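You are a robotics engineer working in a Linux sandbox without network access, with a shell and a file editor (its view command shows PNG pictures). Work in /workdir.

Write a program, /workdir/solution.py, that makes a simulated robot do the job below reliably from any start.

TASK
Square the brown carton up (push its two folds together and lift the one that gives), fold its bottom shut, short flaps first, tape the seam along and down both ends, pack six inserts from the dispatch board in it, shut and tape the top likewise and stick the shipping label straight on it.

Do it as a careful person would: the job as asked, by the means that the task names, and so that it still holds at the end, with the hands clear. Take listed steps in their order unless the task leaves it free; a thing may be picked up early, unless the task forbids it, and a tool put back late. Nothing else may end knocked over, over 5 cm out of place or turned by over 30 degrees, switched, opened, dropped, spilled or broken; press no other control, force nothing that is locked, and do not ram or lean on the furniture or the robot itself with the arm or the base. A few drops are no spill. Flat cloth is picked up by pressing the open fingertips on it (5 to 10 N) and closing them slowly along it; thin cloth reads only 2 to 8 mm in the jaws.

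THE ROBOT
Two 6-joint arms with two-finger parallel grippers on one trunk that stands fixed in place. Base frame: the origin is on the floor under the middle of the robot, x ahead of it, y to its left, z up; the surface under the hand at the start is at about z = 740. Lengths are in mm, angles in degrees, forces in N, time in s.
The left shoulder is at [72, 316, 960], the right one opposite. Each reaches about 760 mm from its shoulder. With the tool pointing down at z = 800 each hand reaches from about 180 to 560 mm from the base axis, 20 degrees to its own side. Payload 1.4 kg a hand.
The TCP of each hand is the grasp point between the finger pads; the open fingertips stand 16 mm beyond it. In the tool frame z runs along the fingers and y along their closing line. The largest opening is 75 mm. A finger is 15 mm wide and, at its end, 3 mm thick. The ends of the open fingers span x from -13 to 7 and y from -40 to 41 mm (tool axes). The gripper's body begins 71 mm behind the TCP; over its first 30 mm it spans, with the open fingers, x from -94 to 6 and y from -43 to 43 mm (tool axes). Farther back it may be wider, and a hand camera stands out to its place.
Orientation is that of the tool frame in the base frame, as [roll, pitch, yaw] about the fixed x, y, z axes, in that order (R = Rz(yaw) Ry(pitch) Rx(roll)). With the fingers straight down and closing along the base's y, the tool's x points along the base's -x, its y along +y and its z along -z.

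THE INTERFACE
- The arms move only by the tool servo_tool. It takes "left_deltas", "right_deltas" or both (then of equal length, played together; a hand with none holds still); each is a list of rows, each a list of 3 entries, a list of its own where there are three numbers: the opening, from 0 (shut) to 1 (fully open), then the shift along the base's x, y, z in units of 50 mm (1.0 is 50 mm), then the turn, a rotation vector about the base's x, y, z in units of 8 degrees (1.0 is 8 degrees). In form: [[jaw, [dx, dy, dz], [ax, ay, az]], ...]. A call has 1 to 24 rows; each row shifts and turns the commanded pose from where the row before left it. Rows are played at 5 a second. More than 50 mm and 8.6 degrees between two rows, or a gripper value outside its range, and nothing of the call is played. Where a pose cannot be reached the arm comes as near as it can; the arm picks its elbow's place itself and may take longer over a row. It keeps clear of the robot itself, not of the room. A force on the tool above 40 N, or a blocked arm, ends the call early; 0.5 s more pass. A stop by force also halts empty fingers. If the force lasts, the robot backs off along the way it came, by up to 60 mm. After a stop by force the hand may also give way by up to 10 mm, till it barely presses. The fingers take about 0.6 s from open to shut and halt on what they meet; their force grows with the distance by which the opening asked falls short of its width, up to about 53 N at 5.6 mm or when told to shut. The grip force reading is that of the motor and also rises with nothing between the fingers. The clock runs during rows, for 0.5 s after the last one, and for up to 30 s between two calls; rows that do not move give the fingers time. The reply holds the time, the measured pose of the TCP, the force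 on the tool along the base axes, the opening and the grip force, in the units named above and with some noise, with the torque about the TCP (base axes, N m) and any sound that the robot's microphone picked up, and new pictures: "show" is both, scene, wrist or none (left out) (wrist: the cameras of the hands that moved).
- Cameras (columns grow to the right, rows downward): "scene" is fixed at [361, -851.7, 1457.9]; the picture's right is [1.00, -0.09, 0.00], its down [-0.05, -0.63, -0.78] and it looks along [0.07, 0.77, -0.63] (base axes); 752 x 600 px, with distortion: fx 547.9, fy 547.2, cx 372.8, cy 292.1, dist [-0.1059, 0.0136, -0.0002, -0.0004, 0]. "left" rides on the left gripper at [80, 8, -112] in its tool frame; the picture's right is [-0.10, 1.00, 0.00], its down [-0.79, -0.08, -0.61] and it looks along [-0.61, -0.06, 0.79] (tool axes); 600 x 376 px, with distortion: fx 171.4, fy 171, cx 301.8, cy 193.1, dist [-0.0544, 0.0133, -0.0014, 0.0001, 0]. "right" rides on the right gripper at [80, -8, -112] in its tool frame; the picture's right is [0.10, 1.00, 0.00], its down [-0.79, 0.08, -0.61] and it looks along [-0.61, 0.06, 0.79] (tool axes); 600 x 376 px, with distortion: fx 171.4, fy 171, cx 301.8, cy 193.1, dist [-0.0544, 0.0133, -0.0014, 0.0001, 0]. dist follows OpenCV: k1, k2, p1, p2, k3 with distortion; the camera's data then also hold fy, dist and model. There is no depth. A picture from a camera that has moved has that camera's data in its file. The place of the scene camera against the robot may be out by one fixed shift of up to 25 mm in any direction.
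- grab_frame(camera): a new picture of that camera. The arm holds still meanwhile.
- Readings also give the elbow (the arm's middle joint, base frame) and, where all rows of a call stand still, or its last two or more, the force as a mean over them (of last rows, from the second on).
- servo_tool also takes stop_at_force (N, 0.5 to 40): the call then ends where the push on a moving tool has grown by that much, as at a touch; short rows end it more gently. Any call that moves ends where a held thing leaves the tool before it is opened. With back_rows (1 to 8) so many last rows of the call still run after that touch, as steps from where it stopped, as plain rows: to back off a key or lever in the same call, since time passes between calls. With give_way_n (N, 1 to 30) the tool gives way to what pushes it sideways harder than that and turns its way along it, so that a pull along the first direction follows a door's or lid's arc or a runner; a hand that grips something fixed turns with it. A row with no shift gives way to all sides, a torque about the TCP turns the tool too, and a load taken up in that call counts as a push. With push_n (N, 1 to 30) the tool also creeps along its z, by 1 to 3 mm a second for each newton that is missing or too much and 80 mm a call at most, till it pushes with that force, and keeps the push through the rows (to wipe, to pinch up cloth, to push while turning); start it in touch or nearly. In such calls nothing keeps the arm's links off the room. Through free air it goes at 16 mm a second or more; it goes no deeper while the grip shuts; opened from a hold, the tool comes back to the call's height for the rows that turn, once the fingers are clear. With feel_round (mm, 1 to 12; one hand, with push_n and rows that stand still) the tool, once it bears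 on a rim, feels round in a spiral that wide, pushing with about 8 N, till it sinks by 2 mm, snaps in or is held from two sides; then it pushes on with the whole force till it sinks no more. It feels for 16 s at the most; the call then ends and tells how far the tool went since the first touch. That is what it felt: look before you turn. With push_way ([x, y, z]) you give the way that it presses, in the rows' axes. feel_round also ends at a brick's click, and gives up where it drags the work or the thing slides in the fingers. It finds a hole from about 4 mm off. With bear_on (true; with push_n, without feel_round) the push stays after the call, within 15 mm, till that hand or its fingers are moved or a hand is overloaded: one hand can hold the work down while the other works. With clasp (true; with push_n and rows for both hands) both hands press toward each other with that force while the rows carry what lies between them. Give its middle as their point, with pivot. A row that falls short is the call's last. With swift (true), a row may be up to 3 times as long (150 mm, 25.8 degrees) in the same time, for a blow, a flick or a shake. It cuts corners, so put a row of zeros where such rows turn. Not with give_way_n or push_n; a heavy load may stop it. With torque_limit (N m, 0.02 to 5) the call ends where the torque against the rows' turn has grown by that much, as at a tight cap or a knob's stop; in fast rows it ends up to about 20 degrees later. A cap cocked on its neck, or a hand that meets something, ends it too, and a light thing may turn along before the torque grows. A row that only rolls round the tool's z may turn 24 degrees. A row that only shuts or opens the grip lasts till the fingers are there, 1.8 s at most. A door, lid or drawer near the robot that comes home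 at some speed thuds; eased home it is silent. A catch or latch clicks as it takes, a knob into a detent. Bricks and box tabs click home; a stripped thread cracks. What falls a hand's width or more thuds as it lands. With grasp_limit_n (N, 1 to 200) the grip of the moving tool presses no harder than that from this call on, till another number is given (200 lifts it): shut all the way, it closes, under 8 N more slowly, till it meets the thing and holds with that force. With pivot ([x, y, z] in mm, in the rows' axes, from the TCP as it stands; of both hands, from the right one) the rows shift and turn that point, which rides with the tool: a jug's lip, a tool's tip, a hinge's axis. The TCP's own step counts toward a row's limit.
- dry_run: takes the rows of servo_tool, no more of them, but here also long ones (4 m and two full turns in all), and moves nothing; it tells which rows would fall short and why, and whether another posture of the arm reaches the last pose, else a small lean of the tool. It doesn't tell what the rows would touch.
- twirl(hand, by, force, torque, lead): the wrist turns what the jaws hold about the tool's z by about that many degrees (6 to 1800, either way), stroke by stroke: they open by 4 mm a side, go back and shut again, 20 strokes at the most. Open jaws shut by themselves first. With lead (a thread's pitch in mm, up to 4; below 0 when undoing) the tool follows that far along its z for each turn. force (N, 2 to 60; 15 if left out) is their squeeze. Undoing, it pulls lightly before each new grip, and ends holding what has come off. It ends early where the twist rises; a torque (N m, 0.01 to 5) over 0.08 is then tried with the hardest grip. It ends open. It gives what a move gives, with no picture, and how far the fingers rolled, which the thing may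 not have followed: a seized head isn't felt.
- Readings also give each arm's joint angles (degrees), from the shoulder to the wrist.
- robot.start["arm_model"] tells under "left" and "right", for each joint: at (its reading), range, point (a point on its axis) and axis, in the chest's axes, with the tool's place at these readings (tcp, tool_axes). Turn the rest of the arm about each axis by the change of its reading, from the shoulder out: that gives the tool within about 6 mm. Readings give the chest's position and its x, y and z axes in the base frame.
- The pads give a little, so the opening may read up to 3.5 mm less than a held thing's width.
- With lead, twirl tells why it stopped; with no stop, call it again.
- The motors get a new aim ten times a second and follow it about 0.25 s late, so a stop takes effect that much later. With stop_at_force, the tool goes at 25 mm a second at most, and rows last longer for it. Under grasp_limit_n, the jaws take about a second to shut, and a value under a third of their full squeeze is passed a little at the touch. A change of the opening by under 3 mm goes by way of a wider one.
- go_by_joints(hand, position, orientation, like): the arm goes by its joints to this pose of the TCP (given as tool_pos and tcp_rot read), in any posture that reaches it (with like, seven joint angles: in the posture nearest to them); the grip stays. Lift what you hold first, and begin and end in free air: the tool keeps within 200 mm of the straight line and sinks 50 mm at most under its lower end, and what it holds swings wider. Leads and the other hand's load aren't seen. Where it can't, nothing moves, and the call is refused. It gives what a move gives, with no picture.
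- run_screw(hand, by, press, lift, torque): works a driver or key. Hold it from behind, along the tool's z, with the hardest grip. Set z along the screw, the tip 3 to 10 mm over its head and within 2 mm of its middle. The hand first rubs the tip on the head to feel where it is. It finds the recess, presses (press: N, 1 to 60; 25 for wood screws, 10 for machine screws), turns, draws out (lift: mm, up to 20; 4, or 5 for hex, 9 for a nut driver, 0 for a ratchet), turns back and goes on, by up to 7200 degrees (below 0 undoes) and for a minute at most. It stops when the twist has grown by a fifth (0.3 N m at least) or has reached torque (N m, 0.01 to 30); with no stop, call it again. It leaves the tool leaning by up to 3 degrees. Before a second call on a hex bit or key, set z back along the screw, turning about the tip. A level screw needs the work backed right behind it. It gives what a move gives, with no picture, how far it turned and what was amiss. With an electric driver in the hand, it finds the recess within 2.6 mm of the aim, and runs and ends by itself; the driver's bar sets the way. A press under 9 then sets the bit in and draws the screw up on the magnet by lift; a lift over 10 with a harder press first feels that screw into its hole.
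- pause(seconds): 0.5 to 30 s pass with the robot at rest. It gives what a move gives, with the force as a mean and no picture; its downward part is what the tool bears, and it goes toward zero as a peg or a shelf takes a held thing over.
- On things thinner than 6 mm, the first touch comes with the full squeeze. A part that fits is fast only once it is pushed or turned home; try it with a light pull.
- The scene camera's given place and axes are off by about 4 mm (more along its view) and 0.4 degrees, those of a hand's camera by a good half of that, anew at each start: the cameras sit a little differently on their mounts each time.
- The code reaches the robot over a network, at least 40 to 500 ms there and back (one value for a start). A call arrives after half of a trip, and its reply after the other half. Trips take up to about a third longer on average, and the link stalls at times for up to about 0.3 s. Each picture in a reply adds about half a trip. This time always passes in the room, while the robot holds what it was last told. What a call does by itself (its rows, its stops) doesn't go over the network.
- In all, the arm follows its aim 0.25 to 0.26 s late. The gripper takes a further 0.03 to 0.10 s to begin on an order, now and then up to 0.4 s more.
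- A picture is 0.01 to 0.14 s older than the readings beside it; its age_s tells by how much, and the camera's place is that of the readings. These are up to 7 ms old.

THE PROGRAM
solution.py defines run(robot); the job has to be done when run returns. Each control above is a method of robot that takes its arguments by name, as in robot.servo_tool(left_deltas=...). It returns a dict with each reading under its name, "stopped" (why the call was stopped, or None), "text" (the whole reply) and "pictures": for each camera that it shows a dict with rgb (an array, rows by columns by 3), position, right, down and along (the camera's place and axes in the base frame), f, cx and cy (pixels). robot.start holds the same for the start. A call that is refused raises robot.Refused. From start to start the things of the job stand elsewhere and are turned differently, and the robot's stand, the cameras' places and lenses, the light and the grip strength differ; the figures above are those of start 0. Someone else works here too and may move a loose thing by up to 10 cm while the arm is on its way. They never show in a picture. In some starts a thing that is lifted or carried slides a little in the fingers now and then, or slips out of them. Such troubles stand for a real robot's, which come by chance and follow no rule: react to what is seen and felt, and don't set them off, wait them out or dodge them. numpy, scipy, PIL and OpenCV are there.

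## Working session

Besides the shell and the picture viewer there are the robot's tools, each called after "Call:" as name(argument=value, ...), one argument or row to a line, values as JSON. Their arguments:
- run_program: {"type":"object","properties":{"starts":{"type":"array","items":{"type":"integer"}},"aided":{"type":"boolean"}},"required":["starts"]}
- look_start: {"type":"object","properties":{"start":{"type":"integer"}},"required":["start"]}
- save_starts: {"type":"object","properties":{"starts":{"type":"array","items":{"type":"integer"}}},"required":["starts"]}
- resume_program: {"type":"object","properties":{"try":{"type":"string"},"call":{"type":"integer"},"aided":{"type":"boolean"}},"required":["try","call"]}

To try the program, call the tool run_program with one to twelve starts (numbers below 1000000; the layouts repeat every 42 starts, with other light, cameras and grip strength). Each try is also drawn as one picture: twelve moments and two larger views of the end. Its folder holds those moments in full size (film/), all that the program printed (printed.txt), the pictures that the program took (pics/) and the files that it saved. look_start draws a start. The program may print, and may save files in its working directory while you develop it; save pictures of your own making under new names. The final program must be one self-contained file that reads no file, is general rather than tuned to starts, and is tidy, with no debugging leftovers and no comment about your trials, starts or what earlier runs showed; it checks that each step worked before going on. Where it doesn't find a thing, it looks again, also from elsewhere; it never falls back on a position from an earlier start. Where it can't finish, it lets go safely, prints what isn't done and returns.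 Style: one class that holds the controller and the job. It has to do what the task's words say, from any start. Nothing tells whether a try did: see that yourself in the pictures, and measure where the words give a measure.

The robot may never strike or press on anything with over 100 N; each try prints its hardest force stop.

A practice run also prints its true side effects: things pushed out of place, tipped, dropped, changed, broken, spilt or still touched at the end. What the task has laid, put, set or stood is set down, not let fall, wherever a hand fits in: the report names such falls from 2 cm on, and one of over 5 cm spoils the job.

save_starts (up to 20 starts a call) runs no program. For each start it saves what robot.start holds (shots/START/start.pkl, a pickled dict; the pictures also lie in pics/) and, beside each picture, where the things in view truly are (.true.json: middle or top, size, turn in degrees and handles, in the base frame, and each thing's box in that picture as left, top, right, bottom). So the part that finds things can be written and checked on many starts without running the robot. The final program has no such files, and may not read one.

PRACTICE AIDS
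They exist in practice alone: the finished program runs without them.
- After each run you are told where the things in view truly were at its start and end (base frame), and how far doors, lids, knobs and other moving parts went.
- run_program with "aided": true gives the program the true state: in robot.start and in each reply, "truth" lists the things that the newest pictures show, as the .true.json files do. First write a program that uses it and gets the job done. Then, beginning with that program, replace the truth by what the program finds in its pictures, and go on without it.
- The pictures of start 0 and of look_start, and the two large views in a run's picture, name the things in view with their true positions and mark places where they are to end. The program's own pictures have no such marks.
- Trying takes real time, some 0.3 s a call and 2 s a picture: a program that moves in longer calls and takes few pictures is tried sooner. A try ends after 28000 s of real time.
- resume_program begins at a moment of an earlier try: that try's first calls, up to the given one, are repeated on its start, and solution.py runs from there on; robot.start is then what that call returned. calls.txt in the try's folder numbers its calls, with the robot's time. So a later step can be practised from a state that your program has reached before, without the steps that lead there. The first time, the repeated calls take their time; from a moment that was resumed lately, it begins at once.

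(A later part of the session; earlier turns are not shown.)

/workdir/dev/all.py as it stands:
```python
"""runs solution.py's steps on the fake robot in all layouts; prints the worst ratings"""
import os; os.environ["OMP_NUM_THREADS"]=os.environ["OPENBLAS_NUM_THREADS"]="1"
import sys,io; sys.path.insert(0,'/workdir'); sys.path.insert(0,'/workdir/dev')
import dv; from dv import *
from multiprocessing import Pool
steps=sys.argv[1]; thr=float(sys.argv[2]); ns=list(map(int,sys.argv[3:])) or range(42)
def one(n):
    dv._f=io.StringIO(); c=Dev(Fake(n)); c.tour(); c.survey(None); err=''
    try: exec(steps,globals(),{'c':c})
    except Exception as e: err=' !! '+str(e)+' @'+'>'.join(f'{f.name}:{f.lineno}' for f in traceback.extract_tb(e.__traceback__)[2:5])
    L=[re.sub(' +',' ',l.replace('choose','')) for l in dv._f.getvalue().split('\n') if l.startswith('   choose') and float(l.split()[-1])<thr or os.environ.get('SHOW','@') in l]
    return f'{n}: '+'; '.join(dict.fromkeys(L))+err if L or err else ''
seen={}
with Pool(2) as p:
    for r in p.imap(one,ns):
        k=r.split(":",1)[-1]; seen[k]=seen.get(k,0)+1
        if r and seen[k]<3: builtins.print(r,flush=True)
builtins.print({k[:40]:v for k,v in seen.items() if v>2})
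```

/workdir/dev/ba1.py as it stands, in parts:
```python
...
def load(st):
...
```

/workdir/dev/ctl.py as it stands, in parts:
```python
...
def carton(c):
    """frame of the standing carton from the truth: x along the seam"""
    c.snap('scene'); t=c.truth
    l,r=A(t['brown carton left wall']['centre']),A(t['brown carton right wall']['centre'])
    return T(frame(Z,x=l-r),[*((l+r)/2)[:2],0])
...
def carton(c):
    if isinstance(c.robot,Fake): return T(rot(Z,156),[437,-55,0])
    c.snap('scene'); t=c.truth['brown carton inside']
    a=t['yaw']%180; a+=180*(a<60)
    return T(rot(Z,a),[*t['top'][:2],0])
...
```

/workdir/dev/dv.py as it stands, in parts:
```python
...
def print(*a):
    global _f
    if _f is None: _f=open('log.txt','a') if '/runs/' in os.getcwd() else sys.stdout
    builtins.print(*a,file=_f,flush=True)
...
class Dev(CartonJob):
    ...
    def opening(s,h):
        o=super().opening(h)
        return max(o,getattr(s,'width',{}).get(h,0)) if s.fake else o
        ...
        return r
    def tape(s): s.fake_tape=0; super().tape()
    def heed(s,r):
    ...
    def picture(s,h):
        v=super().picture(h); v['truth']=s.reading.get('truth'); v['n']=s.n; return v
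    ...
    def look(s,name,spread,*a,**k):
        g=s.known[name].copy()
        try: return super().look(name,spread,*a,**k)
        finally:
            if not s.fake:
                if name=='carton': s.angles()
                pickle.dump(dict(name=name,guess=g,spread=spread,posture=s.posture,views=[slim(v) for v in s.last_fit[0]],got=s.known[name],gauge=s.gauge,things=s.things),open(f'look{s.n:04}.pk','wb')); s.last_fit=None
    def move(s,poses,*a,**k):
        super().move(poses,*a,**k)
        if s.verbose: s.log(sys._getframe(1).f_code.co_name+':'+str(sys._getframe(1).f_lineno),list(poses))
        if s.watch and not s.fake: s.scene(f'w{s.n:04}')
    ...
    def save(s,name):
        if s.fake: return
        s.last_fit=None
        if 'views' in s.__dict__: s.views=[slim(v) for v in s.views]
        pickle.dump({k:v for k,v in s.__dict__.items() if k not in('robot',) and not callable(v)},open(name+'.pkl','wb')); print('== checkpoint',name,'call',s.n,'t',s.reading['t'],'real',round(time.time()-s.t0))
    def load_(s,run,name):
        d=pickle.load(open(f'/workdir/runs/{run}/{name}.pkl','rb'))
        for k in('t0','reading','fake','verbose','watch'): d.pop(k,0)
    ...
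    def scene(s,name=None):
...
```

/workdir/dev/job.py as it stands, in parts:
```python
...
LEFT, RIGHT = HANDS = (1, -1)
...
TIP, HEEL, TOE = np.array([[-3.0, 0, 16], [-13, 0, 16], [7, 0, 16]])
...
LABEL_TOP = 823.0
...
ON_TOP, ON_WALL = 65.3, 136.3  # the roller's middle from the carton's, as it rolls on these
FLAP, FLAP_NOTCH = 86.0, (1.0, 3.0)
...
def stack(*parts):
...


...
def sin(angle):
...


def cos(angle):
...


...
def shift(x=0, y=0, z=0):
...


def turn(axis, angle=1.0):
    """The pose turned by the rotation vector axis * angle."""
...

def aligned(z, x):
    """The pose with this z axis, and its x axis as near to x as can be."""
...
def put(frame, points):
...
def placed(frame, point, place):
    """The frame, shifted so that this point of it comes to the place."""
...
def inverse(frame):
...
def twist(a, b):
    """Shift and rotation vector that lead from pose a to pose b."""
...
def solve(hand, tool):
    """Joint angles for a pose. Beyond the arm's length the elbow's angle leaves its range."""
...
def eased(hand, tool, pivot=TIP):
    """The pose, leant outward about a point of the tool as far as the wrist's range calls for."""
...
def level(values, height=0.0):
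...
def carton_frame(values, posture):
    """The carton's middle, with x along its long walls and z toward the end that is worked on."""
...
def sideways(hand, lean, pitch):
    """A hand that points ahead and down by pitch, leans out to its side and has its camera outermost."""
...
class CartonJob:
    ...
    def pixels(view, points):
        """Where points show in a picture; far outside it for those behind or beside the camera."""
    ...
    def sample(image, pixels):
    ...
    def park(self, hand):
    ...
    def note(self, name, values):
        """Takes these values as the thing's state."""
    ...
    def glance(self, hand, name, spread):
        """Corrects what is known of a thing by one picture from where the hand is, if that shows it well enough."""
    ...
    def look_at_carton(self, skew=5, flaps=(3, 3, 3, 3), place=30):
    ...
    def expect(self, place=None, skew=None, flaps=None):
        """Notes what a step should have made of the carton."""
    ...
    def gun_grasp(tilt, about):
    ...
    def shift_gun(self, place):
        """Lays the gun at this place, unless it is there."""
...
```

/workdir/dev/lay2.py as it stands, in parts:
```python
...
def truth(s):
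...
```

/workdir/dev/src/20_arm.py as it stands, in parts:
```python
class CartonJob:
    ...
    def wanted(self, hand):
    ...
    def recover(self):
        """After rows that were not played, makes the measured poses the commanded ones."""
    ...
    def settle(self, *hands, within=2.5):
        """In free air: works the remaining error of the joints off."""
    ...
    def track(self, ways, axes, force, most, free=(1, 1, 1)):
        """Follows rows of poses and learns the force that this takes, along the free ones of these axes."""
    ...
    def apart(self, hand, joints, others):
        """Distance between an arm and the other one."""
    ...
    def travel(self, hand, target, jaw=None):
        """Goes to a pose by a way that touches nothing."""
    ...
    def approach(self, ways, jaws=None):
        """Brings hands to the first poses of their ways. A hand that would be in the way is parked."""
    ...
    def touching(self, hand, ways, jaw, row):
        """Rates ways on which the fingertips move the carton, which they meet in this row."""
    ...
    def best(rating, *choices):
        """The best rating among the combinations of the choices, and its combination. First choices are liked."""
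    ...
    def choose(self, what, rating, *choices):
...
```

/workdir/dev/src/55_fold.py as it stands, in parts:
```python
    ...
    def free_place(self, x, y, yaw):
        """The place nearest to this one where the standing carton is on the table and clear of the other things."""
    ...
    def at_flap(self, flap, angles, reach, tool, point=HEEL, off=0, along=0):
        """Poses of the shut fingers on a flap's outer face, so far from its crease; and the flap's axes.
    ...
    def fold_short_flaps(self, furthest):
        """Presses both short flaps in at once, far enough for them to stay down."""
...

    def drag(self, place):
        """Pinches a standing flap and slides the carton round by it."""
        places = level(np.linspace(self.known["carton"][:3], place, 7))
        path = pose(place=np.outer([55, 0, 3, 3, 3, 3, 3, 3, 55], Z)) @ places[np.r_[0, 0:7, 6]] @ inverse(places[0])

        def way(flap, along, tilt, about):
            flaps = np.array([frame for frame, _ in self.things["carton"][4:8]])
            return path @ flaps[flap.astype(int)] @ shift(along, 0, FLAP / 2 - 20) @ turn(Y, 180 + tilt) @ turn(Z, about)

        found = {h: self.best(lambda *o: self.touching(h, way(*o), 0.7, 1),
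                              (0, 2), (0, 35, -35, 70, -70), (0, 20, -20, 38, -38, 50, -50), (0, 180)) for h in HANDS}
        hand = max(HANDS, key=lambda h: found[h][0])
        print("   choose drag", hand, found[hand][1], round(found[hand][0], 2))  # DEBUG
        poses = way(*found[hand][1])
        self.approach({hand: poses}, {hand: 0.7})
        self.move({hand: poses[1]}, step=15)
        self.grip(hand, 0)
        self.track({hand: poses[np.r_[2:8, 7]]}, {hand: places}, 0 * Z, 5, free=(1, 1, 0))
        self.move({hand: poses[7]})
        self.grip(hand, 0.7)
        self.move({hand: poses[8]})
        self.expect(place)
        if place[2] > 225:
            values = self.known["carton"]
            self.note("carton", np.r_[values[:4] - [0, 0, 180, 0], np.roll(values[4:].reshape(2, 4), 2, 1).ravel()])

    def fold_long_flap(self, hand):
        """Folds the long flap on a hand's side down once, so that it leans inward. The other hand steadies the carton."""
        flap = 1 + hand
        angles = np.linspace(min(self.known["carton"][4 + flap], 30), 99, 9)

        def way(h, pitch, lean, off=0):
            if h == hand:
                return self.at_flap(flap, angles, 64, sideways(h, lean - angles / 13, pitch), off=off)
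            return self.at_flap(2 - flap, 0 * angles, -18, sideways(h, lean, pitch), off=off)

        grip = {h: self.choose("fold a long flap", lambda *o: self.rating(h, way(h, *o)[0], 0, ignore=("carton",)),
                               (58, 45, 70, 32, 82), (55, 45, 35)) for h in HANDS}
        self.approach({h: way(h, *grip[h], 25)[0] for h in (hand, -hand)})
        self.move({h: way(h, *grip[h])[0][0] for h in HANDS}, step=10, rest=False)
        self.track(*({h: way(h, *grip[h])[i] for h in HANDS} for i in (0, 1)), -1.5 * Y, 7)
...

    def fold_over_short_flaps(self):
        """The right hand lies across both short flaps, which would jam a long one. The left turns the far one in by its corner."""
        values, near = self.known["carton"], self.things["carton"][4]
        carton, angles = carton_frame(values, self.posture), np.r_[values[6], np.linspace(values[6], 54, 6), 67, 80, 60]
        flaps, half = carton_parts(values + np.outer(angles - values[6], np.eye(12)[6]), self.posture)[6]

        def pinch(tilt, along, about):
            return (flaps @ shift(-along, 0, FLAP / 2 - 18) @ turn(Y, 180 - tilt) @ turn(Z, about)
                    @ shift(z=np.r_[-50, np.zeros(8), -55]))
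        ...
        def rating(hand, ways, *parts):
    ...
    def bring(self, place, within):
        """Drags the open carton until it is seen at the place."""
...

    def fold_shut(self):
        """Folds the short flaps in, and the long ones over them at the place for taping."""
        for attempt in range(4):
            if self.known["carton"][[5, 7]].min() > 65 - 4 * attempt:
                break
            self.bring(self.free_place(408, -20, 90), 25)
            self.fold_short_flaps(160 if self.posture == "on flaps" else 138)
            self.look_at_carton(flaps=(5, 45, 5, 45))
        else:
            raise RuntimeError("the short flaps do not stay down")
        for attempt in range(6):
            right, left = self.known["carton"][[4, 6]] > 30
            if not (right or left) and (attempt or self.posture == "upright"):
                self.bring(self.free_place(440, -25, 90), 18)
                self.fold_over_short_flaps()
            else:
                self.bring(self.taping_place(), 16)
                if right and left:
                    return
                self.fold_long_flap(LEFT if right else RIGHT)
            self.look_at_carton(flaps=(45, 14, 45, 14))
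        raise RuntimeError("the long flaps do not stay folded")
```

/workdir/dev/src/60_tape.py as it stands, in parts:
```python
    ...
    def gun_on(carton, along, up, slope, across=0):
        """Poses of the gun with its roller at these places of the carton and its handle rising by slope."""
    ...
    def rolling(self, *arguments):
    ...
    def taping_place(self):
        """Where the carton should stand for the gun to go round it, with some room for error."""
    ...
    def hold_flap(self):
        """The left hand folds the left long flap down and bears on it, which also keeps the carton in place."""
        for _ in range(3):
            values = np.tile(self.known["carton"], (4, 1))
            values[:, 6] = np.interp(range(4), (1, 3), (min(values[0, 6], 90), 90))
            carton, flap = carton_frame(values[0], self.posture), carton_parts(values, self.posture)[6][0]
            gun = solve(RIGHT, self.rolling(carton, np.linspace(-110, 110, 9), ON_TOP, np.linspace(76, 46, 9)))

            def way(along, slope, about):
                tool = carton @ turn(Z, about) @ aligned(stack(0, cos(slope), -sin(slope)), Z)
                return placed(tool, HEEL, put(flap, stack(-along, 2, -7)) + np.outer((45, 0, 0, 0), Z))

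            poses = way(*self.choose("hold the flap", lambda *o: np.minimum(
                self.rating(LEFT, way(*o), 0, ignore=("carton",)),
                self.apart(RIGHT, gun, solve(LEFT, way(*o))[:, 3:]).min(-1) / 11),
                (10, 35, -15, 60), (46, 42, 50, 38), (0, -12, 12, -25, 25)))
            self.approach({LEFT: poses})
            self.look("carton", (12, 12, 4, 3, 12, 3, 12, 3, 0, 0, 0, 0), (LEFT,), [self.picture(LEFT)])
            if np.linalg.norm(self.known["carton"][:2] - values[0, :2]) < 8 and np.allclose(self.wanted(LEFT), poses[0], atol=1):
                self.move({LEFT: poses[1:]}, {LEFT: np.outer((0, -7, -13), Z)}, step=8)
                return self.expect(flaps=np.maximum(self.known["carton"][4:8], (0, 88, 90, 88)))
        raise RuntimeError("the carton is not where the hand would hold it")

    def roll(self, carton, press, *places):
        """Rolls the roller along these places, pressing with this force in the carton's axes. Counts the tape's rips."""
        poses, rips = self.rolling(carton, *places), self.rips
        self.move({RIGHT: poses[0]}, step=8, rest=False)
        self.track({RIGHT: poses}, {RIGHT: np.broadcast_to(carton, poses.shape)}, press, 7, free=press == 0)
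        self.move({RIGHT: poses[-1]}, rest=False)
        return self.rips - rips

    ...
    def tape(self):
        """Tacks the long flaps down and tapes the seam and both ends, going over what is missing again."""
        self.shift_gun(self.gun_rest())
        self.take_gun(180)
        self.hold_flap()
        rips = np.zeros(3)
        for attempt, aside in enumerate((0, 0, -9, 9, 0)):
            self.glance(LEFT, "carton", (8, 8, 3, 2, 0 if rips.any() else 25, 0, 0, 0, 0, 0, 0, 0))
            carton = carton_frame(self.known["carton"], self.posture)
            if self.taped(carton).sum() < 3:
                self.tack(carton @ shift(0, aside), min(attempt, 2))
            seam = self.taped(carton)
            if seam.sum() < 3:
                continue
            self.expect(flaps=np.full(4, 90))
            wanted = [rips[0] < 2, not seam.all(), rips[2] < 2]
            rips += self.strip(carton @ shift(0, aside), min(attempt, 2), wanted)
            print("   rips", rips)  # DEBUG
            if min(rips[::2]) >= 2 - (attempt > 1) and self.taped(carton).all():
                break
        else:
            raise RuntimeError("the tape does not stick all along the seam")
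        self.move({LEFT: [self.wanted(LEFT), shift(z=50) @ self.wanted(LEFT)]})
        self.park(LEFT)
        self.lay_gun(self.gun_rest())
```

View /tmp/m.png

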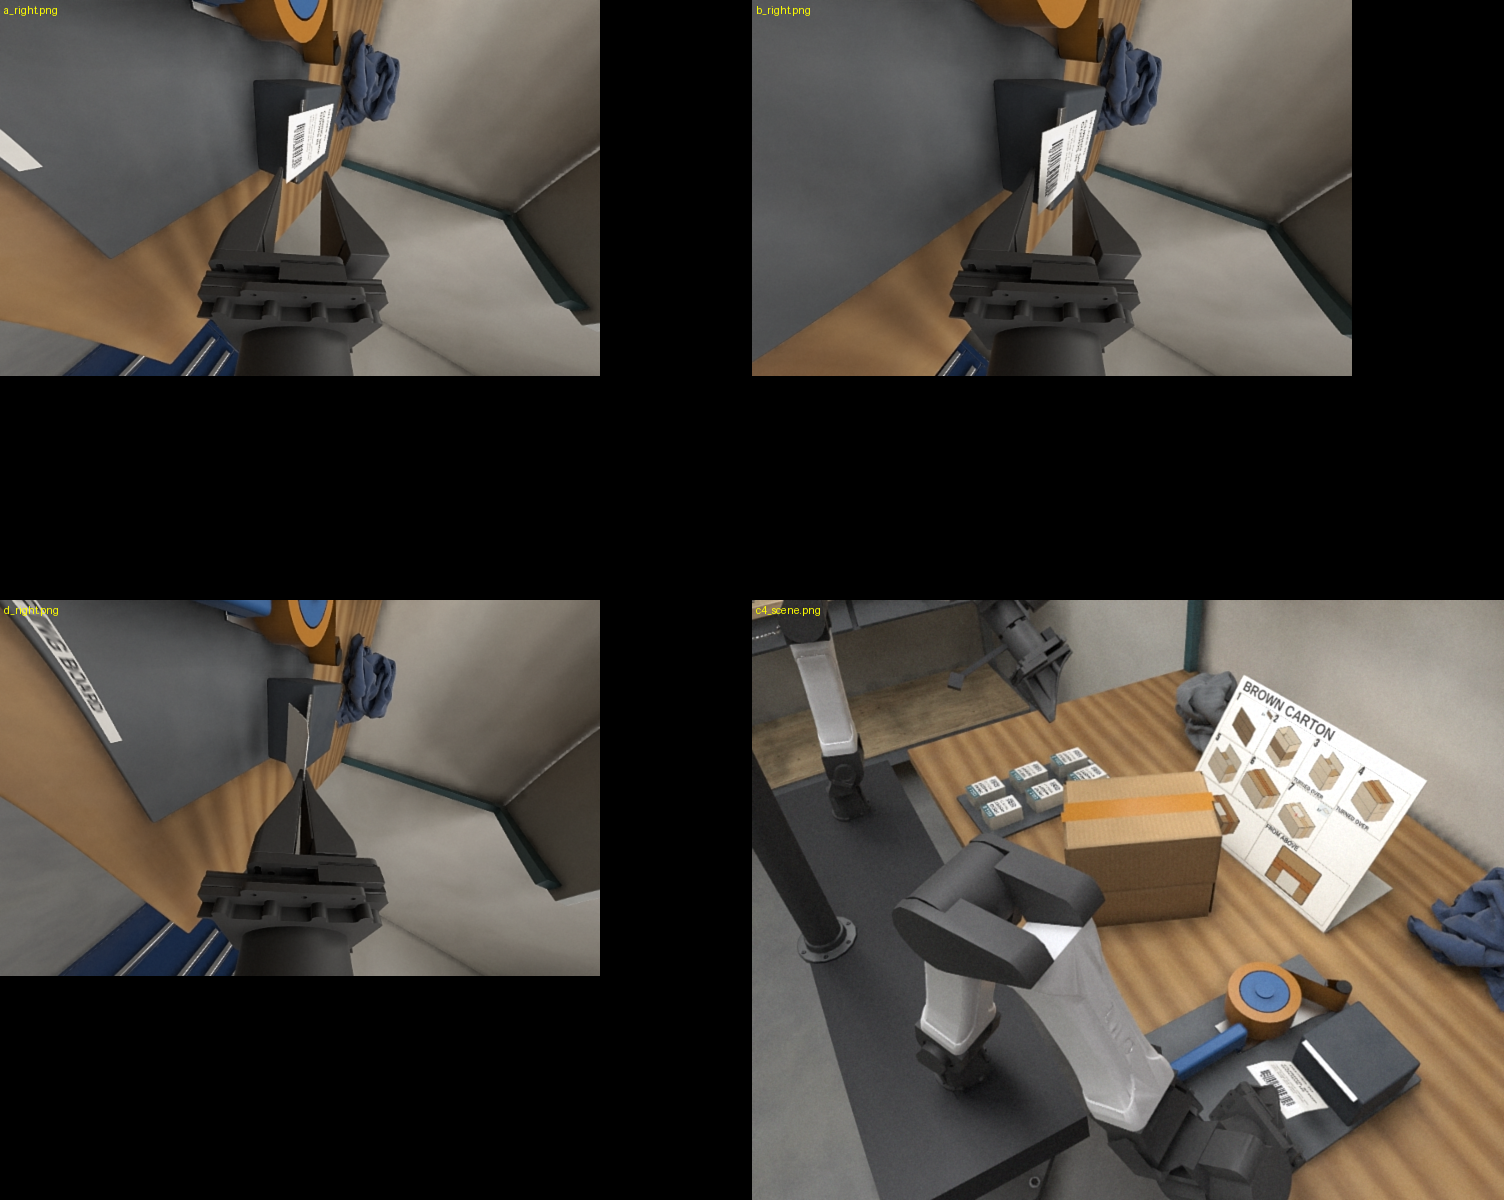

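```bash
cd /workdir; python3 - <<'E'
p='dev/src/55_fold.py'; s=open(p).read()
# drag: along the flap's plane, standing flaps preferred
a=s.index('    def drag('); b=s.index('    def fold_over_short_flaps')
s=s[:a]+'''    def drag(self, place):
        """Pinches a long flap, a standing one if possible, and slides the carton round by it."""
        places = level(np.linspace(self.known["carton"][:3], place, 7))
        path = places[np.r_[0, 0:7, 6]] @ inverse(places[0])
        reach = FLAP / 2 + np.array([35, -20, -17, -17, -17, -17, -17, -17, 35])

        def way(flap, along, tilt, about):
            flaps = np.array([frame for frame, _ in self.things["carton"][4:8]])
            return path @ flaps[flap.astype(int)] @ shift(along, 0, reach) @ turn(Y, 180 + tilt) @ turn(Z, about)

        flaps = [flap for flap in (0, 2) if self.known["carton"][4 + flap] < self.known["carton"][6 - flap] + 20]
        found = {h: self.best(lambda *o: self.touching(h, way(*o), 0.7, 1),
                              flaps, (0, 35, -35, 70, -70), (0, 20, -20, 38, -38, 50, -50), (0, 180)) for h in HANDS}
        hand = max(HANDS, key=lambda h: found[h][0])
        print("   choose drag", hand, found[hand][1], round(found[hand][0], 2))  # DEBUG
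        poses = way(*found[hand][1])
        self.approach({hand: poses}, {hand: 0.7})
        self.move({hand: poses[1]}, step=15)
        self.grip(hand, 0)
        if self.opening(hand) < 1:
            self.grip(hand, 0.7)
            return self.move({hand: poses[0]})
        self.track({hand: poses[np.r_[2:8, 7]]}, {hand: places}, 0 * Z, 5, free=(1, 1, 0))
        self.move({hand: poses[7]})
        self.grip(hand, 0.7)
        self.move({hand: poses[8]})
        self.expect(place)
        if place[2] > 225:
            values = self.known["carton"]
            self.note("carton", np.r_[values[:4] - [0, 0, 180, 0], np.roll(values[4:].reshape(2, 4), 2, 1).ravel()])

    def fold_long_flap(self, hand):
        """Folds the long flap on a hand's side down once, so that it leans inward. The other hand steadies the carton."""
        flap, hands = 1 + hand, HANDS if hand == LEFT else (RIGHT,)
        if hand == RIGHT:
            self.hold_flap()
        angles = np.linspace(min(self.known["carton"][4 + flap], 30), 99, 9)

        def way(h, pitch, lean, off=0):
            if h == hand:
                return self.at_flap(flap, angles, 64, sideways(h, lean - angles / 13, pitch), off=off)
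            return self.at_flap(0, 0 * angles, -18, sideways(h, lean, pitch), off=off)

        grip = {h: self.choose("fold a long flap", lambda *o: self.rating(h, way(h, *o)[0], 0, ignore=("carton",)),
                               (58, 45, 70, 32, 82), (55, 45, 35)) for h in hands}
        self.approach({h: way(h, *grip[h], 25)[0] for h in hands}, alone=False)
        self.move({h: way(h, *grip[h])[0][0] for h in hands}, step=10, rest=False)
        self.track(*({h: way(h, *grip[h])[i] for h in hands} for i in (0, 1)), -1.5 * Y, 7)
        self.move({h: way(h, *grip[h], 22)[0][[7, 5, 2]] for h in hands}, step=18)
        if hand == RIGHT:
            self.let_flap_go()
        self.expect(flaps=np.where(np.arange(4) == flap, 45, self.known["carton"][4:8]))

'''+s[b:]
a=s.index('    def fold_shut(')
s=s[:a]+'''    def fold_shut(self):
        """Folds the short flaps in, and the long ones over them at the place for taping."""
        self.look_at_carton(flaps=np.full(4, 45))
        for attempt in range(4):
            if self.known["carton"][[5, 7]].min() > 65 - 4 * attempt:
                break
            self.bring(self.free_place(425, -22, 90), 25)
            self.fold_short_flaps(160 if self.posture == "on flaps" else 138)
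            self.look_at_carton(flaps=(5, 45, 5, 45))
        else:
            raise RuntimeError("the short flaps do not stay down")
        for attempt in range(6):
            right, left = self.known["carton"][[4, 6]] > 30
            if not (right or left) and (attempt or self.posture == "upright"):
                self.bring(self.free_place(435, -25, 90), 22)
                self.fold_over_short_flaps()
            else:
                self.bring(self.taping_place(), 16)
                if right and left:
                    return
                self.fold_long_flap(RIGHT if left else LEFT)
            self.look_at_carton(flaps=(45, 14, 45, 14))
        raise RuntimeError("the long flaps do not stay folded")
'''
s=s.replace("self.approach({h: way(h, *grip[h], 25)[0] for h in hands}, alone=False)","self.approach({h: way(h, *grip[h], 25)[0][:1] for h in hands})")
open(p,'w').write(s)

p='dev/src/60_tape.py'; s=open(p).read()
s=s.replace("gun = solve(RIGHT, self.rolling(carton, np.linspace(-110, 110, 9), ON_TOP, np.linspace(76, 46, 9)))",
"gun = solve(RIGHT, self.gun_on(carton, np.linspace(-110, 110, 9), ON_TOP, np.linspace(76, 46, 9))\n                        @ self.gun_grasp(10, 180))")
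s=s.replace('''    def roll(self''','''    def let_flap_go(self):
        self.move({LEFT: [self.wanted(LEFT), shift(z=60) @ self.wanted(LEFT)]})
        self.expect(flaps=np.where(np.arange(4) == 2, max(self.known["carton"][4], 52), self.known["carton"][4:8]))

    def roll(self''')
s=s.replace('''        self.move({LEFT: [self.wanted(LEFT), shift(z=50) @ self.wanted(LEFT)]})
        self.park(LEFT)''','''        self.let_flap_go()
        self.park(LEFT)''')
open(p,'w').write(s)

open('dev/src/80_label.py','w').write('''
    # ---------------------------------------------------------------- labelling

    @staticmethod
    def label_grasp(pitch, yaw, along, up):
        """Fingers that shut across the label, bend it down by pitch and point askew by yaw, with their end at this place."""
        return placed(turn(X, -pitch) @ turn(Z, yaw) @ aligned(Y, -X), TIP, stack(0, along, up))

    def label_place(self, side):
        return carton_frame(self.known["carton"], self.posture) @ shift(0, 40 * side, 53) @ turn(Z, -90)

    def whiteness(self, view, frame):
        """How pale a label's place is in a picture, from 0 to 1."""
        points = put(frame, stack(np.arange(-30, 31, 5)[:, None], np.arange(-20, 51, 5), 0))
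        return np.percentile(self.sample(view["rgb"], self.pixels(view, points)).min(-1), 60) / 255

    def take_label(self, way):
        """Pinches the end of the label that stands out of the feeder and peels it off."""
        for lift in (0, 4, -4, 0):
            self.approach({RIGHT: way()[:3]}, {RIGHT: 0.55})
            view = self.picture(RIGHT)
            before, pale = way()[0], self.whiteness(view, level(self.known["label"], LABEL_TOP))
            self.look("label", (10, 10, 4), (RIGHT,), [view])
            if np.linalg.norm(twist(before, way()[0])[0]) > 12 or not self.jaw[RIGHT]:
                continue
            poses = shift(z=lift) @ way()
            self.move({RIGHT: poses[1]}, step=10)
            self.settle(RIGHT, within=1.5)
            self.move({RIGHT: poses[2]}, step=8)
            self.grip(RIGHT, 0)
            self.move({RIGHT: poses[3:]}, step=8)
            now = self.whiteness(self.picture(RIGHT), level(self.known["label"], LABEL_TOP))
            print("   pale", round(pale, 2), round(now, 2))  # DEBUG
            if now < 0.7 * pale:
                del self.things["label"]
                return
        raise RuntimeError("the label does not come off its feeder")

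    def stick_label(self):
        """Lays the label on a long flap, free end first. The left hand pins it while the right lets go, and wipes it on."""
        self.look_at_carton(skew=2, flaps=np.zeros(4), place=15)

        def taking(yaw, pitch):
            return level(self.known["label"], LABEL_TOP) @ self.label_grasp(
                pitch, yaw, -41 - np.array([45, 26, 0, 25, 35]), np.array([42, 18, 0, 18, 90]))

        def laying(yaw, side, first, last):
            chord = first + 12 + (-5 - first) * np.array([0, 0, 0.2, 0.4, 0.6, 0.8, 1, 1, 1])
            back, up = np.array([[0, 0, 0, 0, 0, 0, 0, 35, 45], [35, 0, 0, 0, 0, 0, 0, 25, 70]])
            return self.label_place(side) @ self.label_grasp(
                first + (last - first) * np.array([0, 0, 0.2, 0.4, 0.6, 0.8, 1, 1, 1]), yaw,
                57 - 98 * cos(chord) - back, 98 * sin(chord) + up)

        def wiping(side, slope, about):
            place = self.label_place(side)
            along, up = np.array([[45, 45, 45, 20, -10, -35, -52, -52, -30, 0, 30, 52, 52], [40] + 11 * [0] + [50]])
            tool = place @ turn(Z, about) @ aligned(stack(0, -cos(slope), -sin(slope)), Y)
            return eased(LEFT, placed(tool, TOE, put(place, stack(0, along, up))), TOE)

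        yaw, pitch, side, first, last = self.choose("take and lay the label", lambda yaw, pitch, *o: np.minimum(
            self.rating(RIGHT, taking(yaw, pitch), 0.4, 4, ("label",)), self.rating(RIGHT, laying(yaw, *o), 0.1, 8, ("label",))),
            (-42, -32, -52, -20), (38, 32, 45), (1, -1), (40, 32, 47), (45, 52, 38))
        self.take_label(lambda: taking(yaw, pitch))
        self.load[RIGHT] = 0, TIP, np.column_stack([
            put(inverse(self.label_grasp(0, yaw, -41, 0)), [(x, y, -y / 5 - 8) for x in (-20, 20) for y in (0, 40)]), 4 * [25]])
        self.approach({RIGHT: laying(yaw, side, first, last)})
        self.glance(RIGHT, "carton", (8, 8, 3, 0, 0, 0, 0, 0, 0, 0, 0, 0))
        right = laying(yaw, side, first, last)
        self.move({RIGHT: right[1:7]}, step=7)
        self.load[RIGHT] = None
        left = wiping(side, *self.choose("wipe the label", lambda *o: np.minimum(
            self.rating(LEFT, wiping(side, *o), 0, 8, ("carton",)),
            self.apart(RIGHT, self.goal[RIGHT], solve(LEFT, wiping(side, *o))[:, :4]).min(-1) / 20),
            (75, 65, 85), (0, 20, -20, 40, -40)))
        self.travel(LEFT, left[0], 0)
        self.settle(LEFT)
        self.move({LEFT: left[1:4]}, {LEFT: np.outer((0, -5, -5), Z)}, step=8)
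        self.grip(RIGHT, 0.2)
        self.move({RIGHT: right[7:]}, step=8)
        self.park(RIGHT)
        self.track({LEFT: left[4:-1]}, {LEFT: level(np.zeros((8, 3)))}, -6 * Z, 6, free=(1, 1, 0))
        self.move({LEFT: left[-2:]})
''')
E
bash dev/build
cat > solution.py <<'E'
import sys; sys.path.insert(0,'/workdir/dev')
from dv import *
@guarded
def run(c):
    c.load_('057_start21','one'); c.recover()
    c.fold_shut(); c.scene('d'); c.save('folded')
    c.tape(); c.scene('e'); c.save('top')
    c.shift_gun(np.array([448.5,-377.7,2.9])); c.save('home')
    c.verbose=c.watch=True; c.stick_label(); c.verbose=c.watch=False; c.park(LEFT); c.scene('f'); print(c.truth['shipping label'])
E
bash dev/fake 21 | grep -v "in hand"| cut -c1-200 | head -60
```

```text
   look carton [437.2 -24.7  93.7  91.8   1.5  89.2  42.8  86.5  90.   90.   90.   90. ] 0.6
   choose tape the carton [475. -30. 145.] 1.04
   choose drag 1 [  0.  35.  38. 180.] 1.06
   look carton [475.  -30.  145.   91.8   1.5  89.2  42.8  86.5  90.   90.   90.   90. ] 0.6
   choose hold the flap [10. 46. 25.] 1.02
   look carton [475.  -30.  145.   91.8   1.5  89.2  42.8  86.5  90.   90.   90.   90. ] 0.6
   choose fold a long flap [58. 55.] 1.04
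   look carton [475.  -30.  145.   91.8  45.   89.2  52.   88.   90.   90.   90.   90. ] 0.6
   choose tape the carton [475. -30. 145.] 1.04
   choose take the tape gun [20.  0.] 1.06
   look gun [ 380.3 -442.4  -89.3] 0.6
   look gun [ 352.3 -442.7  -89.3] 0.6
   choose take the tape gun [ 10. 180.] 1.03
   look gun [ 352.3 -442.7  -89.3] 0.6
   choose hold the flap [10. 46. 25.] 1.02
   look carton [475.  -30.  145.   91.8  45.   89.2  52.   88.   90.   90.   90.   90. ] 0.6
   glance carton [475.  -30.  145.   91.8  45.   89.2  90.   88.   90.   90.   90.   90. ] 0.6
   rips [3. 0. 3.]
   choose take the tape gun [20.  0.] 1.06
   look gun [ 352.3 -442.7  -89.3] 0.6
   look gun [ 448.5 -377.7    2.9] 0.6
   look carton [475.  -30.  145.   91.8  90.   90.   90.   90.   90.   90.   90.   90. ] 0.6
   choose take and lay the label [-42.  38.   1.  40.  52.] 1.03
   look label [ 494.1 -518.5  -89.4] 0.6
[885] take_label:1631 t=171 | r p[ 427.1 -519.3  841. ] e[0. 0. 0.] F[0. 0. 0.] o41 q[-29.  19. 152. -52. 107.  72.]
[886] take_label:1633 t=172 | r p[ 453.1 -519.   823. ] e[0. 0. 0.] F[0. 0. 0.] o41 q[-26.  27. 146. -54. 110.  73.]
[888] take_label:1635 t=176 | r p[ 418.1 -519.4  913. ] e[0. 0. 0.] F[0. 0. 0.] o21 q[-29.  -1. 149. -29. 107.  71.]
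   pale 0.32 0.24
   look label [ 494.1 -518.5  -89.4] 0.6
[892] take_label:1631 t=178 | r p[ 427.1 -519.3  845. ] e[0. 0. 0.] F[0. 0. 0.] o41 q[-29.  18. 151. -51. 107.  72.]
[893] take_label:1633 t=179 | r p[ 453.1 -519.   827. ] e[0. 0. 0.] F[0. 0. 0.] o41 q[-26.  26. 146. -53. 110.  73.]
[895] take_label:1635 t=183 | r p[ 418.1 -519.4  917. ] e[0. 0. 0.] F[0. 0. 0.] o21 q[-29.  -2. 148. -28. 107.  71.]
   pale 0.32 0.24
   look label [ 494.1 -518.5  -89.4] 0.6
[899] take_label:1631 t=185 | r p[ 427.1 -519.3  837. ] e[0. 0. 0.] F[0. 0. 0.] o41 q[-29.  21. 152. -53. 107.  72.]
[900] take_label:1633 t=186 | r p[ 453.1 -519.   819. ] e[0. 0. 0.] F[0. 0. 0.] o41 q[-26.  28. 146. -55. 110.  73.]
[902] take_label:1635 t=190 | r p[ 418.1 -519.4  909. ] e[0. 0. 0.] F[0. 0. 0.] o21 q[-29.   0. 149. -31. 107.  71.]
   pale 0.32 0.24
   look label [ 494.1 -518.5  -89.4] 0.6
[906] take_label:1631 t=192 | r p[ 427.1 -519.3  841. ] e[0. 0. 0.] F[0. 0. 0.] o41 q[-29.  19. 152. -52. 107.  72.]
[907] take_label:1633 t=193 | r p[ 453.1 -519.   823. ] e[0. 0. 0.] F[0. 0. 0.] o41 q[-26.  27. 146. -54. 110.  73.]
[909] take_label:1635 t=197 | r p[ 418.1 -519.4  913. ] e[0. 0. 0.] F[0. 0. 0.] o21 q[-29.  -1. 149. -29. 107.  71.]
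   pale 0.32 0.24
Traceback (most recent call last):
  File "/workdir/dev/dv.py", line 145, in run
    try: f(c)
         ~^^^
  File "/workdir/solution.py", line 9, in run
    c.verbose=c.watch=True; c.stick_label(); c.verbose=c.watch=False; c.park(LEFT); c.scene('f'); print(c.truth['shipping label'])
                            ~~~~~~~~~~~~~^^
  File "/workdir/dev/job.py", line 1667, in stick_label
    self.take_label(lambda: taking(yaw, pitch))
    ~~~~~~~~~~~~~~~^^^^^^^^^^^^^^^^^^^^^^^^^^^^
  File "/workdir/dev/job.py", line 1641, in take_label
    raise RuntimeError("the label does not come off its feeder")
RuntimeError: the label does not come off its feeder

[910] died t=197 | l p[386.7  93.1 984.7] e[0. 0. 0.] F[0. 0. 0.] o0 q[ 21.  -1. 110.  34.  69.  13.] | r p[ 418.1 -519.4  913. ] e[0. 0. 0.] F[0. 0. 0.] o21 q[-29.  -1. 149. -29. 107.  71.]
```

```bash
cd /workdir; python3 - <<'E'
p='dev/dv.py'; s=open(p).read()
s=s.replace("    def tape(s):","    def whiteness(s,*a): return super().whiteness(*a) if not s.fake else s.jaw[RIGHT]\n    def tape(s):")
open(p,'w').write(s)
E
bash dev/fake 21 | grep -v "in hand"| cut -c1-200 | tail -11
python3 dev/all.py "
c.posture='upright'
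for k in INSERTS: del c.things[k]
c.note('carton',np.r_[c.free_place(435,-25,90),90,0,88,44,88,90,90,90,90]); c.fold_shut(); c.expect(flaps=np.full(4,90)); c.stick_label()" 0.5
```

```text
[897] stick_label:1683 t=196 | r p[ 521.9 -111.7  927.9] e[0. 0. 0.] F[0. 0. 0.] o21 q[  6.  53.  49.  69.  36. -29.]
[899] track:464 t=200 | l p[467.7 -73.7 850.2] e[0. 0. 0.] F[ 0.  0. -6.] o0 q[43. 53. 55. 47. 93.  7.]
[900] track:464 t=201 | l p[488.  -87.9 850.7] e[0. 0. 0.] F[ 0.  0. -6.] o0 q[43. 57. 48. 47. 93.  7.]
[901] track:464 t=201 | l p[501.3 -97.1 852. ] e[0. 0. 0.] F[ 0.  0. -6.] o0 q[42. 51. 63. 29. 93.  7.]
[902] track:464 t=201 | l p[501.3 -97.1 852. ] e[0. 0. 0.] F[ 0.  0. -6.] o0 q[42. 51. 63. 29. 93.  7.]
[903] track:464 t=202 | l p[484.1 -85.2 850.2] e[0. 0. 0.] F[ 0.  0. -6.] o0 q[43. 61. 41. 54. 93.  7.]
[904] track:464 t=202 | l p[459.5 -68.  850.2] e[0. 0. 0.] F[ 0.  0. -6.] o0 q[43. 50. 61. 45. 93.  7.]
[905] track:464 t=203 | l p[434.9 -50.8 850.2] e[0. 0. 0.] F[ 0.  0. -6.] o0 q[44. 42. 74. 39. 94.  8.]
[906] track:464 t=203 | l p[416.9 -38.1 850.2] e[0. 0. 0.] F[ 0.  0. -6.] o0 q[44. 37. 83. 35. 94.  8.]
[907] stick_label:1686 t=205 | l p[416.9 -38.1 900.2] e[0. 0. 0.] F[0. 0. 0.] o0 q[44. 35. 75. 45. 94.  8.]
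{'name': 'shipping label', 'centre': [496.0, -529.0, 823.0], 'size': [76.0, 114.0, 0.0], 'yaw': -91.0, 'tilt': 0, 'foot_top_z': [822.0, 824.0]}
0:  hold the flap [60. 42. 25.] -3.51 !! there is no reach or room to hold the flap @fold_shut:1300>fold_long_flap:1217>hold_flap:1442
1:  hold the flap [60. 42. 25.] -3.51 !! there is no reach or room to hold the flap @fold_shut:1300>fold_long_flap:1217>hold_flap:1442
2:  hold the flap [35. 50. 25.] -3.9 !! there is no reach or room to hold the flap @fold_shut:1300>fold_long_flap:1217>hold_flap:1442
12:  hold the flap [10. 50. 25.] -3.75 !! there is no reach or room to hold the flap @fold_shut:1300>fold_long_flap:1217>hold_flap:1442
13:  hold the flap [60. 46. 25.] -3.4 !! there is no reach or room to hold the flap @fold_shut:1300>fold_long_flap:1217>hold_flap:1442
17:  hold the flap [60. 42. 25.] -3.52 !! there is no reach or room to hold the flap @fold_shut:1300>fold_long_flap:1217>hold_flap:1442
18:  hold the flap [60. 46. 25.] -3.77 !! there is no reach or room to hold the flap @fold_shut:1300>fold_long_flap:1217>hold_flap:1442
22:  hold the flap [60. 46. 25.] -3.35 !! there is no reach or room to hold the flap @fold_shut:1300>fold_long_flap:1217>hold_flap:1442
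24:  hold the flap [60. 46. 25.] -3.64 !! there is no reach or room to hold the flap @fold_shut:1300>fold_long_flap:1217>hold_flap:1442
37:  hold the flap [60. 42. 25.] -3.57 !! there is no reach or room to hold the flap @fold_shut:1300>fold_long_flap:1217>hold_flap:1442
38:  hold the flap [60. 42. 25.] -3.63 !! there is no reach or room to hold the flap @fold_shut:1300>fold_long_flap:1217>hold_flap:1442
40:  hold the flap [10. 50. 25.] -3.68 !! there is no reach or room to hold the flap @fold_shut:1300>fold_long_flap:1217>hold_flap:1442
{'  hold the flap [60. 42. 25.] -3.51 !! t': 32}
```

Call:
resume_program(
  try="057_start21",
  call=749,
  aided=true,
)

```text
start 21: the program ran to its end; ended at 1718 s after 126 calls; force stops 0; side effects: pk carton front top is still touched; pk gun is still touched; picture: runs/058_start21/film.png
truly, at the start (base frame, mm): insert middle [332.0, 259.0, 765.0], turned 91.0 degrees; brown carton inside top [428.0, 14.0, 828.0], turned -116.0 degrees; insert middle [532.0, 349.0, 765.0], turned 90.0 degrees; insert middle [433.0, 263.0, 765.0], turned 92.0 degrees; insert middle [535.0, 267.0, 765.0], turned 93.0 degrees; insert middle [328.0, 341.0, 765.0], turned 93.0 degrees; insert middle [430.0, 345.0, 765.0], turned 94.0 degrees; shipping label middle [495.0, -529.0, 823.0], turned -91.0 degrees; brown carton back bottom flap middle [308.0, -117.0, 752.0], turned to 0.0 degrees (shut 90.0, open 0.0); brown carton front bottom flap middle [383.0, 36.0, 742.0], turned to 0.0 degrees (shut 90.0, open 0.0); brown carton right bottom flap middle [296.0, -150.0, 745.0], turned to -0.0 degrees (shut 90.0, open 0.0); brown carton left bottom flap middle [402.0, 65.0, 749.0], turned to 0.0 degrees (shut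 90.0, open 0.0); brown carton back wall middle [393.0, -158.0, 752.0], turned to 178.0 degrees (shut 90.0, open 0.0); dispatch board middle [436.0, 304.0, 744.0], turned 92.0 degrees; brown carton right wall middle [377.0, -190.0, 745.0], turned to 2.0 degrees (shut 90.0, open 0.0); brown carton left wall middle [483.0, 26.0, 749.0], turned to 2.0 degrees (shut 90.0, open 0.0)
truly, at the end (base frame, mm): brown carton middle [548.0, 29.0, 792.0], turned -40.0 degrees; shipping label middle [496.0, -529.0, 823.0], turned -91.0 degrees; brown carton front top flap middle [520.0, -4.0, 843.0], turned to 90.3 degrees (shut 90.0, open 0.0); brown carton left top flap middle [435.0, 12.0, 839.0], turned to 90.0 degrees (shut 90.0, open 0.0); blue tape gun middle [359.0, 71.0, 993.0], turned -39.0 degrees; brown carton back top flap middle [470.0, -75.0, 843.0], turned to 90.0 degrees (shut 90.0, open 0.0); brown carton right top flap middle [555.0, -91.0, 839.0], turned to 90.0 degrees (shut 90.0, open 0.0); brown carton left wall middle [401.0, 38.0, 792.0], turned to 87.9 degrees (shut 90.0, open 0.0); brown carton back wall middle [442.0, -109.0, 792.0], turned to 92.1 degrees (shut 90.0, open 0.0); brown carton right wall middle [589.0, -117.0, 792.0], turned to 87.9 degrees (shut 90.0, open 0.0); leaflet middle [769.0, -97.0, 873.0], turned -87.0 degrees; dispatch board middle [436.0, 304.0, 744.0], turned 92.0 degrees
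truly, parts that move: brown carton back bottom flap turns from 90 (shut) to 0 (open) degrees: 0 at the start, 0 to 90 on the way, 90 at the end; brown carton front bottom flap turns from 90 (shut) to 0 (open) degrees: 0 at the start, 0 to 90 on the way, 90 at the end; brown carton right bottom flap turns from 90 (shut) to 0 (open) degrees: -0 at the start, -0 to 89.7 on the way, 89.7 at the end; brown carton left bottom flap turns from 90 (shut) to 0 (open) degrees: 0 at the start, 0 to 89.7 on the way, 89.7 at the end; brown carton back wall turns from 90 (shut) to 0 (open) degrees: 178 at the start, 92.1 to 178 on the way, 92.1 at the end; brown carton right wall turns from 90 (shut) to 0 (open) degrees: 2 at the start, 2 to 87.9 on the way, 87.9 at the end; brown carton left wall turns from 90 (shut) to 0 (open) degrees: 2 at the start, 2 to 87.9 on the way, 87.9 at the end; brown carton back top flap turns from 90 (shut) to 0 (open) degrees: 0.9 at the start, 0.6 to 90.3 on the way, 90 at the end
```

```bash
cd /workdir; J=1 bash dev/lg 200; cd runs/058_start21; python3 ../../dev/mont.py 2 1 died_scene.png $(ls pics/*left.png | tail -1)
```

```text
# 058_start21
 look carton [436.9 -26.2 93 91.8 3.2 89.6 42.2 86.5 90 90 90 90] 0.5 = [436 -24.6 792 93.2] bW=92 fT=44 lB=90 lT=89 lW=88 rT=85 rW=88 tilt 90
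 choose tape the carton [475 -30 145] 1.04
 choose drag 1 [0 35 38 180] 1.06
 look carton [483.3 -30.7 141.2 92.7 3.5 89.3 44.2 85.6 90 90 90 90] 0.47 = [480.6 -28.9 792 142.1] bW=92 fB=90 fT=43 lB=90 lT=89 lW=88 rT=85 rW=88 tilt 90
 choose hold the flap [35 46 25] 1.03
 look carton [484.6 -30 142.4 93.5 5 90.7 40.9 87 90 90 90 90] 0.52 = [480.6 -28.9 792 142.1] bB=90 bW=92 fB=90 fT=43 lB=90 lT=89 lW=88 rT=85 rW=88 tilt 90
 choose fold a long flap [58 55] 1.04
 look carton [483.4 -29.5 142.5 91.2 49.3 87.5 56.2 87 90 90 90 90] 0.49 = [480.6 -28.9 792 142.1] bB=90 bT=48 bW=92 fT=53 lT=89 lW=88 rB=90 rT=89 rW=88 tilt 90
 choose tape the carton [475 -30 145] 1.04 = [480.6 -28.9 792 142.1] bB=90 bT=48 bW=92 fT=53 lT=89 lW=88 rB=90 rT=89 rW=88 tilt 90
== checkpoint folded call 797 t 1575.1 real 167
 choose take the tape gun [20 0] 1.06
 look gun [370.8 -442.7 -88.9] 0.6
 look gun [352.1 -441.8 -90.1] 0.6
 choose take the tape gun [10 180] 1.03
 look gun [351.2 -443.5 -89.2] 0.55
 in hand [-0.6 0.7 0] 0.49 [-0.6 0 0.7]
 choose hold the flap [10 46 25] 1.03
 look carton [486 -26.4 142.4 93.4 48.1 87.8 55.5 88.3 90 90 90 90] 0.48
[824] want[-195 554 83] read[-195 553 82] true[-279 499 4] a12 o22 [480.6 -28.9 792 142.1] bB=90 bT=48 fT=53
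 glance carton [480.5 -27.1 142.6 93.1 49 88 90 88.3 90 90 90 90] 0.4
 red ........................... [1 2 1 1 2 2 2 2 3 18 22 13 4 10 8 12 13 19 3 3 3 3 3 3 3 2 1 1]
 in hand [-0 -0.3 -0.6] 0.57 [-0.4 0 1.7]
 [834] ! ['heard: rip']
 [837] ! ['heard: rip']
 [838] ! ['heard: rip']
 [839] ! ['heard: rip']
 [840] ! ['heard: rip']
 [842] ! ['heard: snap']
 in hand [0.6 -0.1 0.5] 0.64 [0.9 0 -1.7]
 red ......############......... [5 5 5 6 6 5 1 0 0 0 0 0 0 0 0 0 0 0 3 5 6 5 5 6 5 5 6 2]
 in hand [0 -0.1 -0.1] 0.65 [-0 0 0.2]
 [853] ! ['heard: rip']
 [855] ! ['heard: rip']
 [856] ! ['heard: rip']
 in hand [7.3 0.7 -0.1] 0.6 [7.3 -0 1]
 [862] ! ['heard: rip']
 [864] ! ['heard: rip']
 [865] ! ['heard: rip']
 [866] ! ['heard: rip']
 [867] ! ['heard: rip']
 [868] ! ['heard: rip']
 [869] ! ['heard: rip']
 [870] ! ['heard: rip']
 [871] ! ['heard: rip']
 [872] ! ['right hand out of reach, approached as far as the arm can: row 4 (row 4: the arm would meet the other arm; short by 9.0 mm and 2.0 degrees)']
 {h: np.array(pushes[h]) for h in poses}, jaws, rest)
RuntimeError: the arm fell short of its way
[874] died t=1717 | l p[501.1 13 844.4] e[-0.7 0.8 -7] o0 | r p[393.5 39.6 854] e[0.6 0.1 1.6] o22
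[875] want[109 -1 63] read[110 -0 61] true[115 -0 63] a47 o22 [480.6 -28.9 792 142.1] bT=90 fT=90
== checkpoint died call 875 t 1717.2 real 482
```

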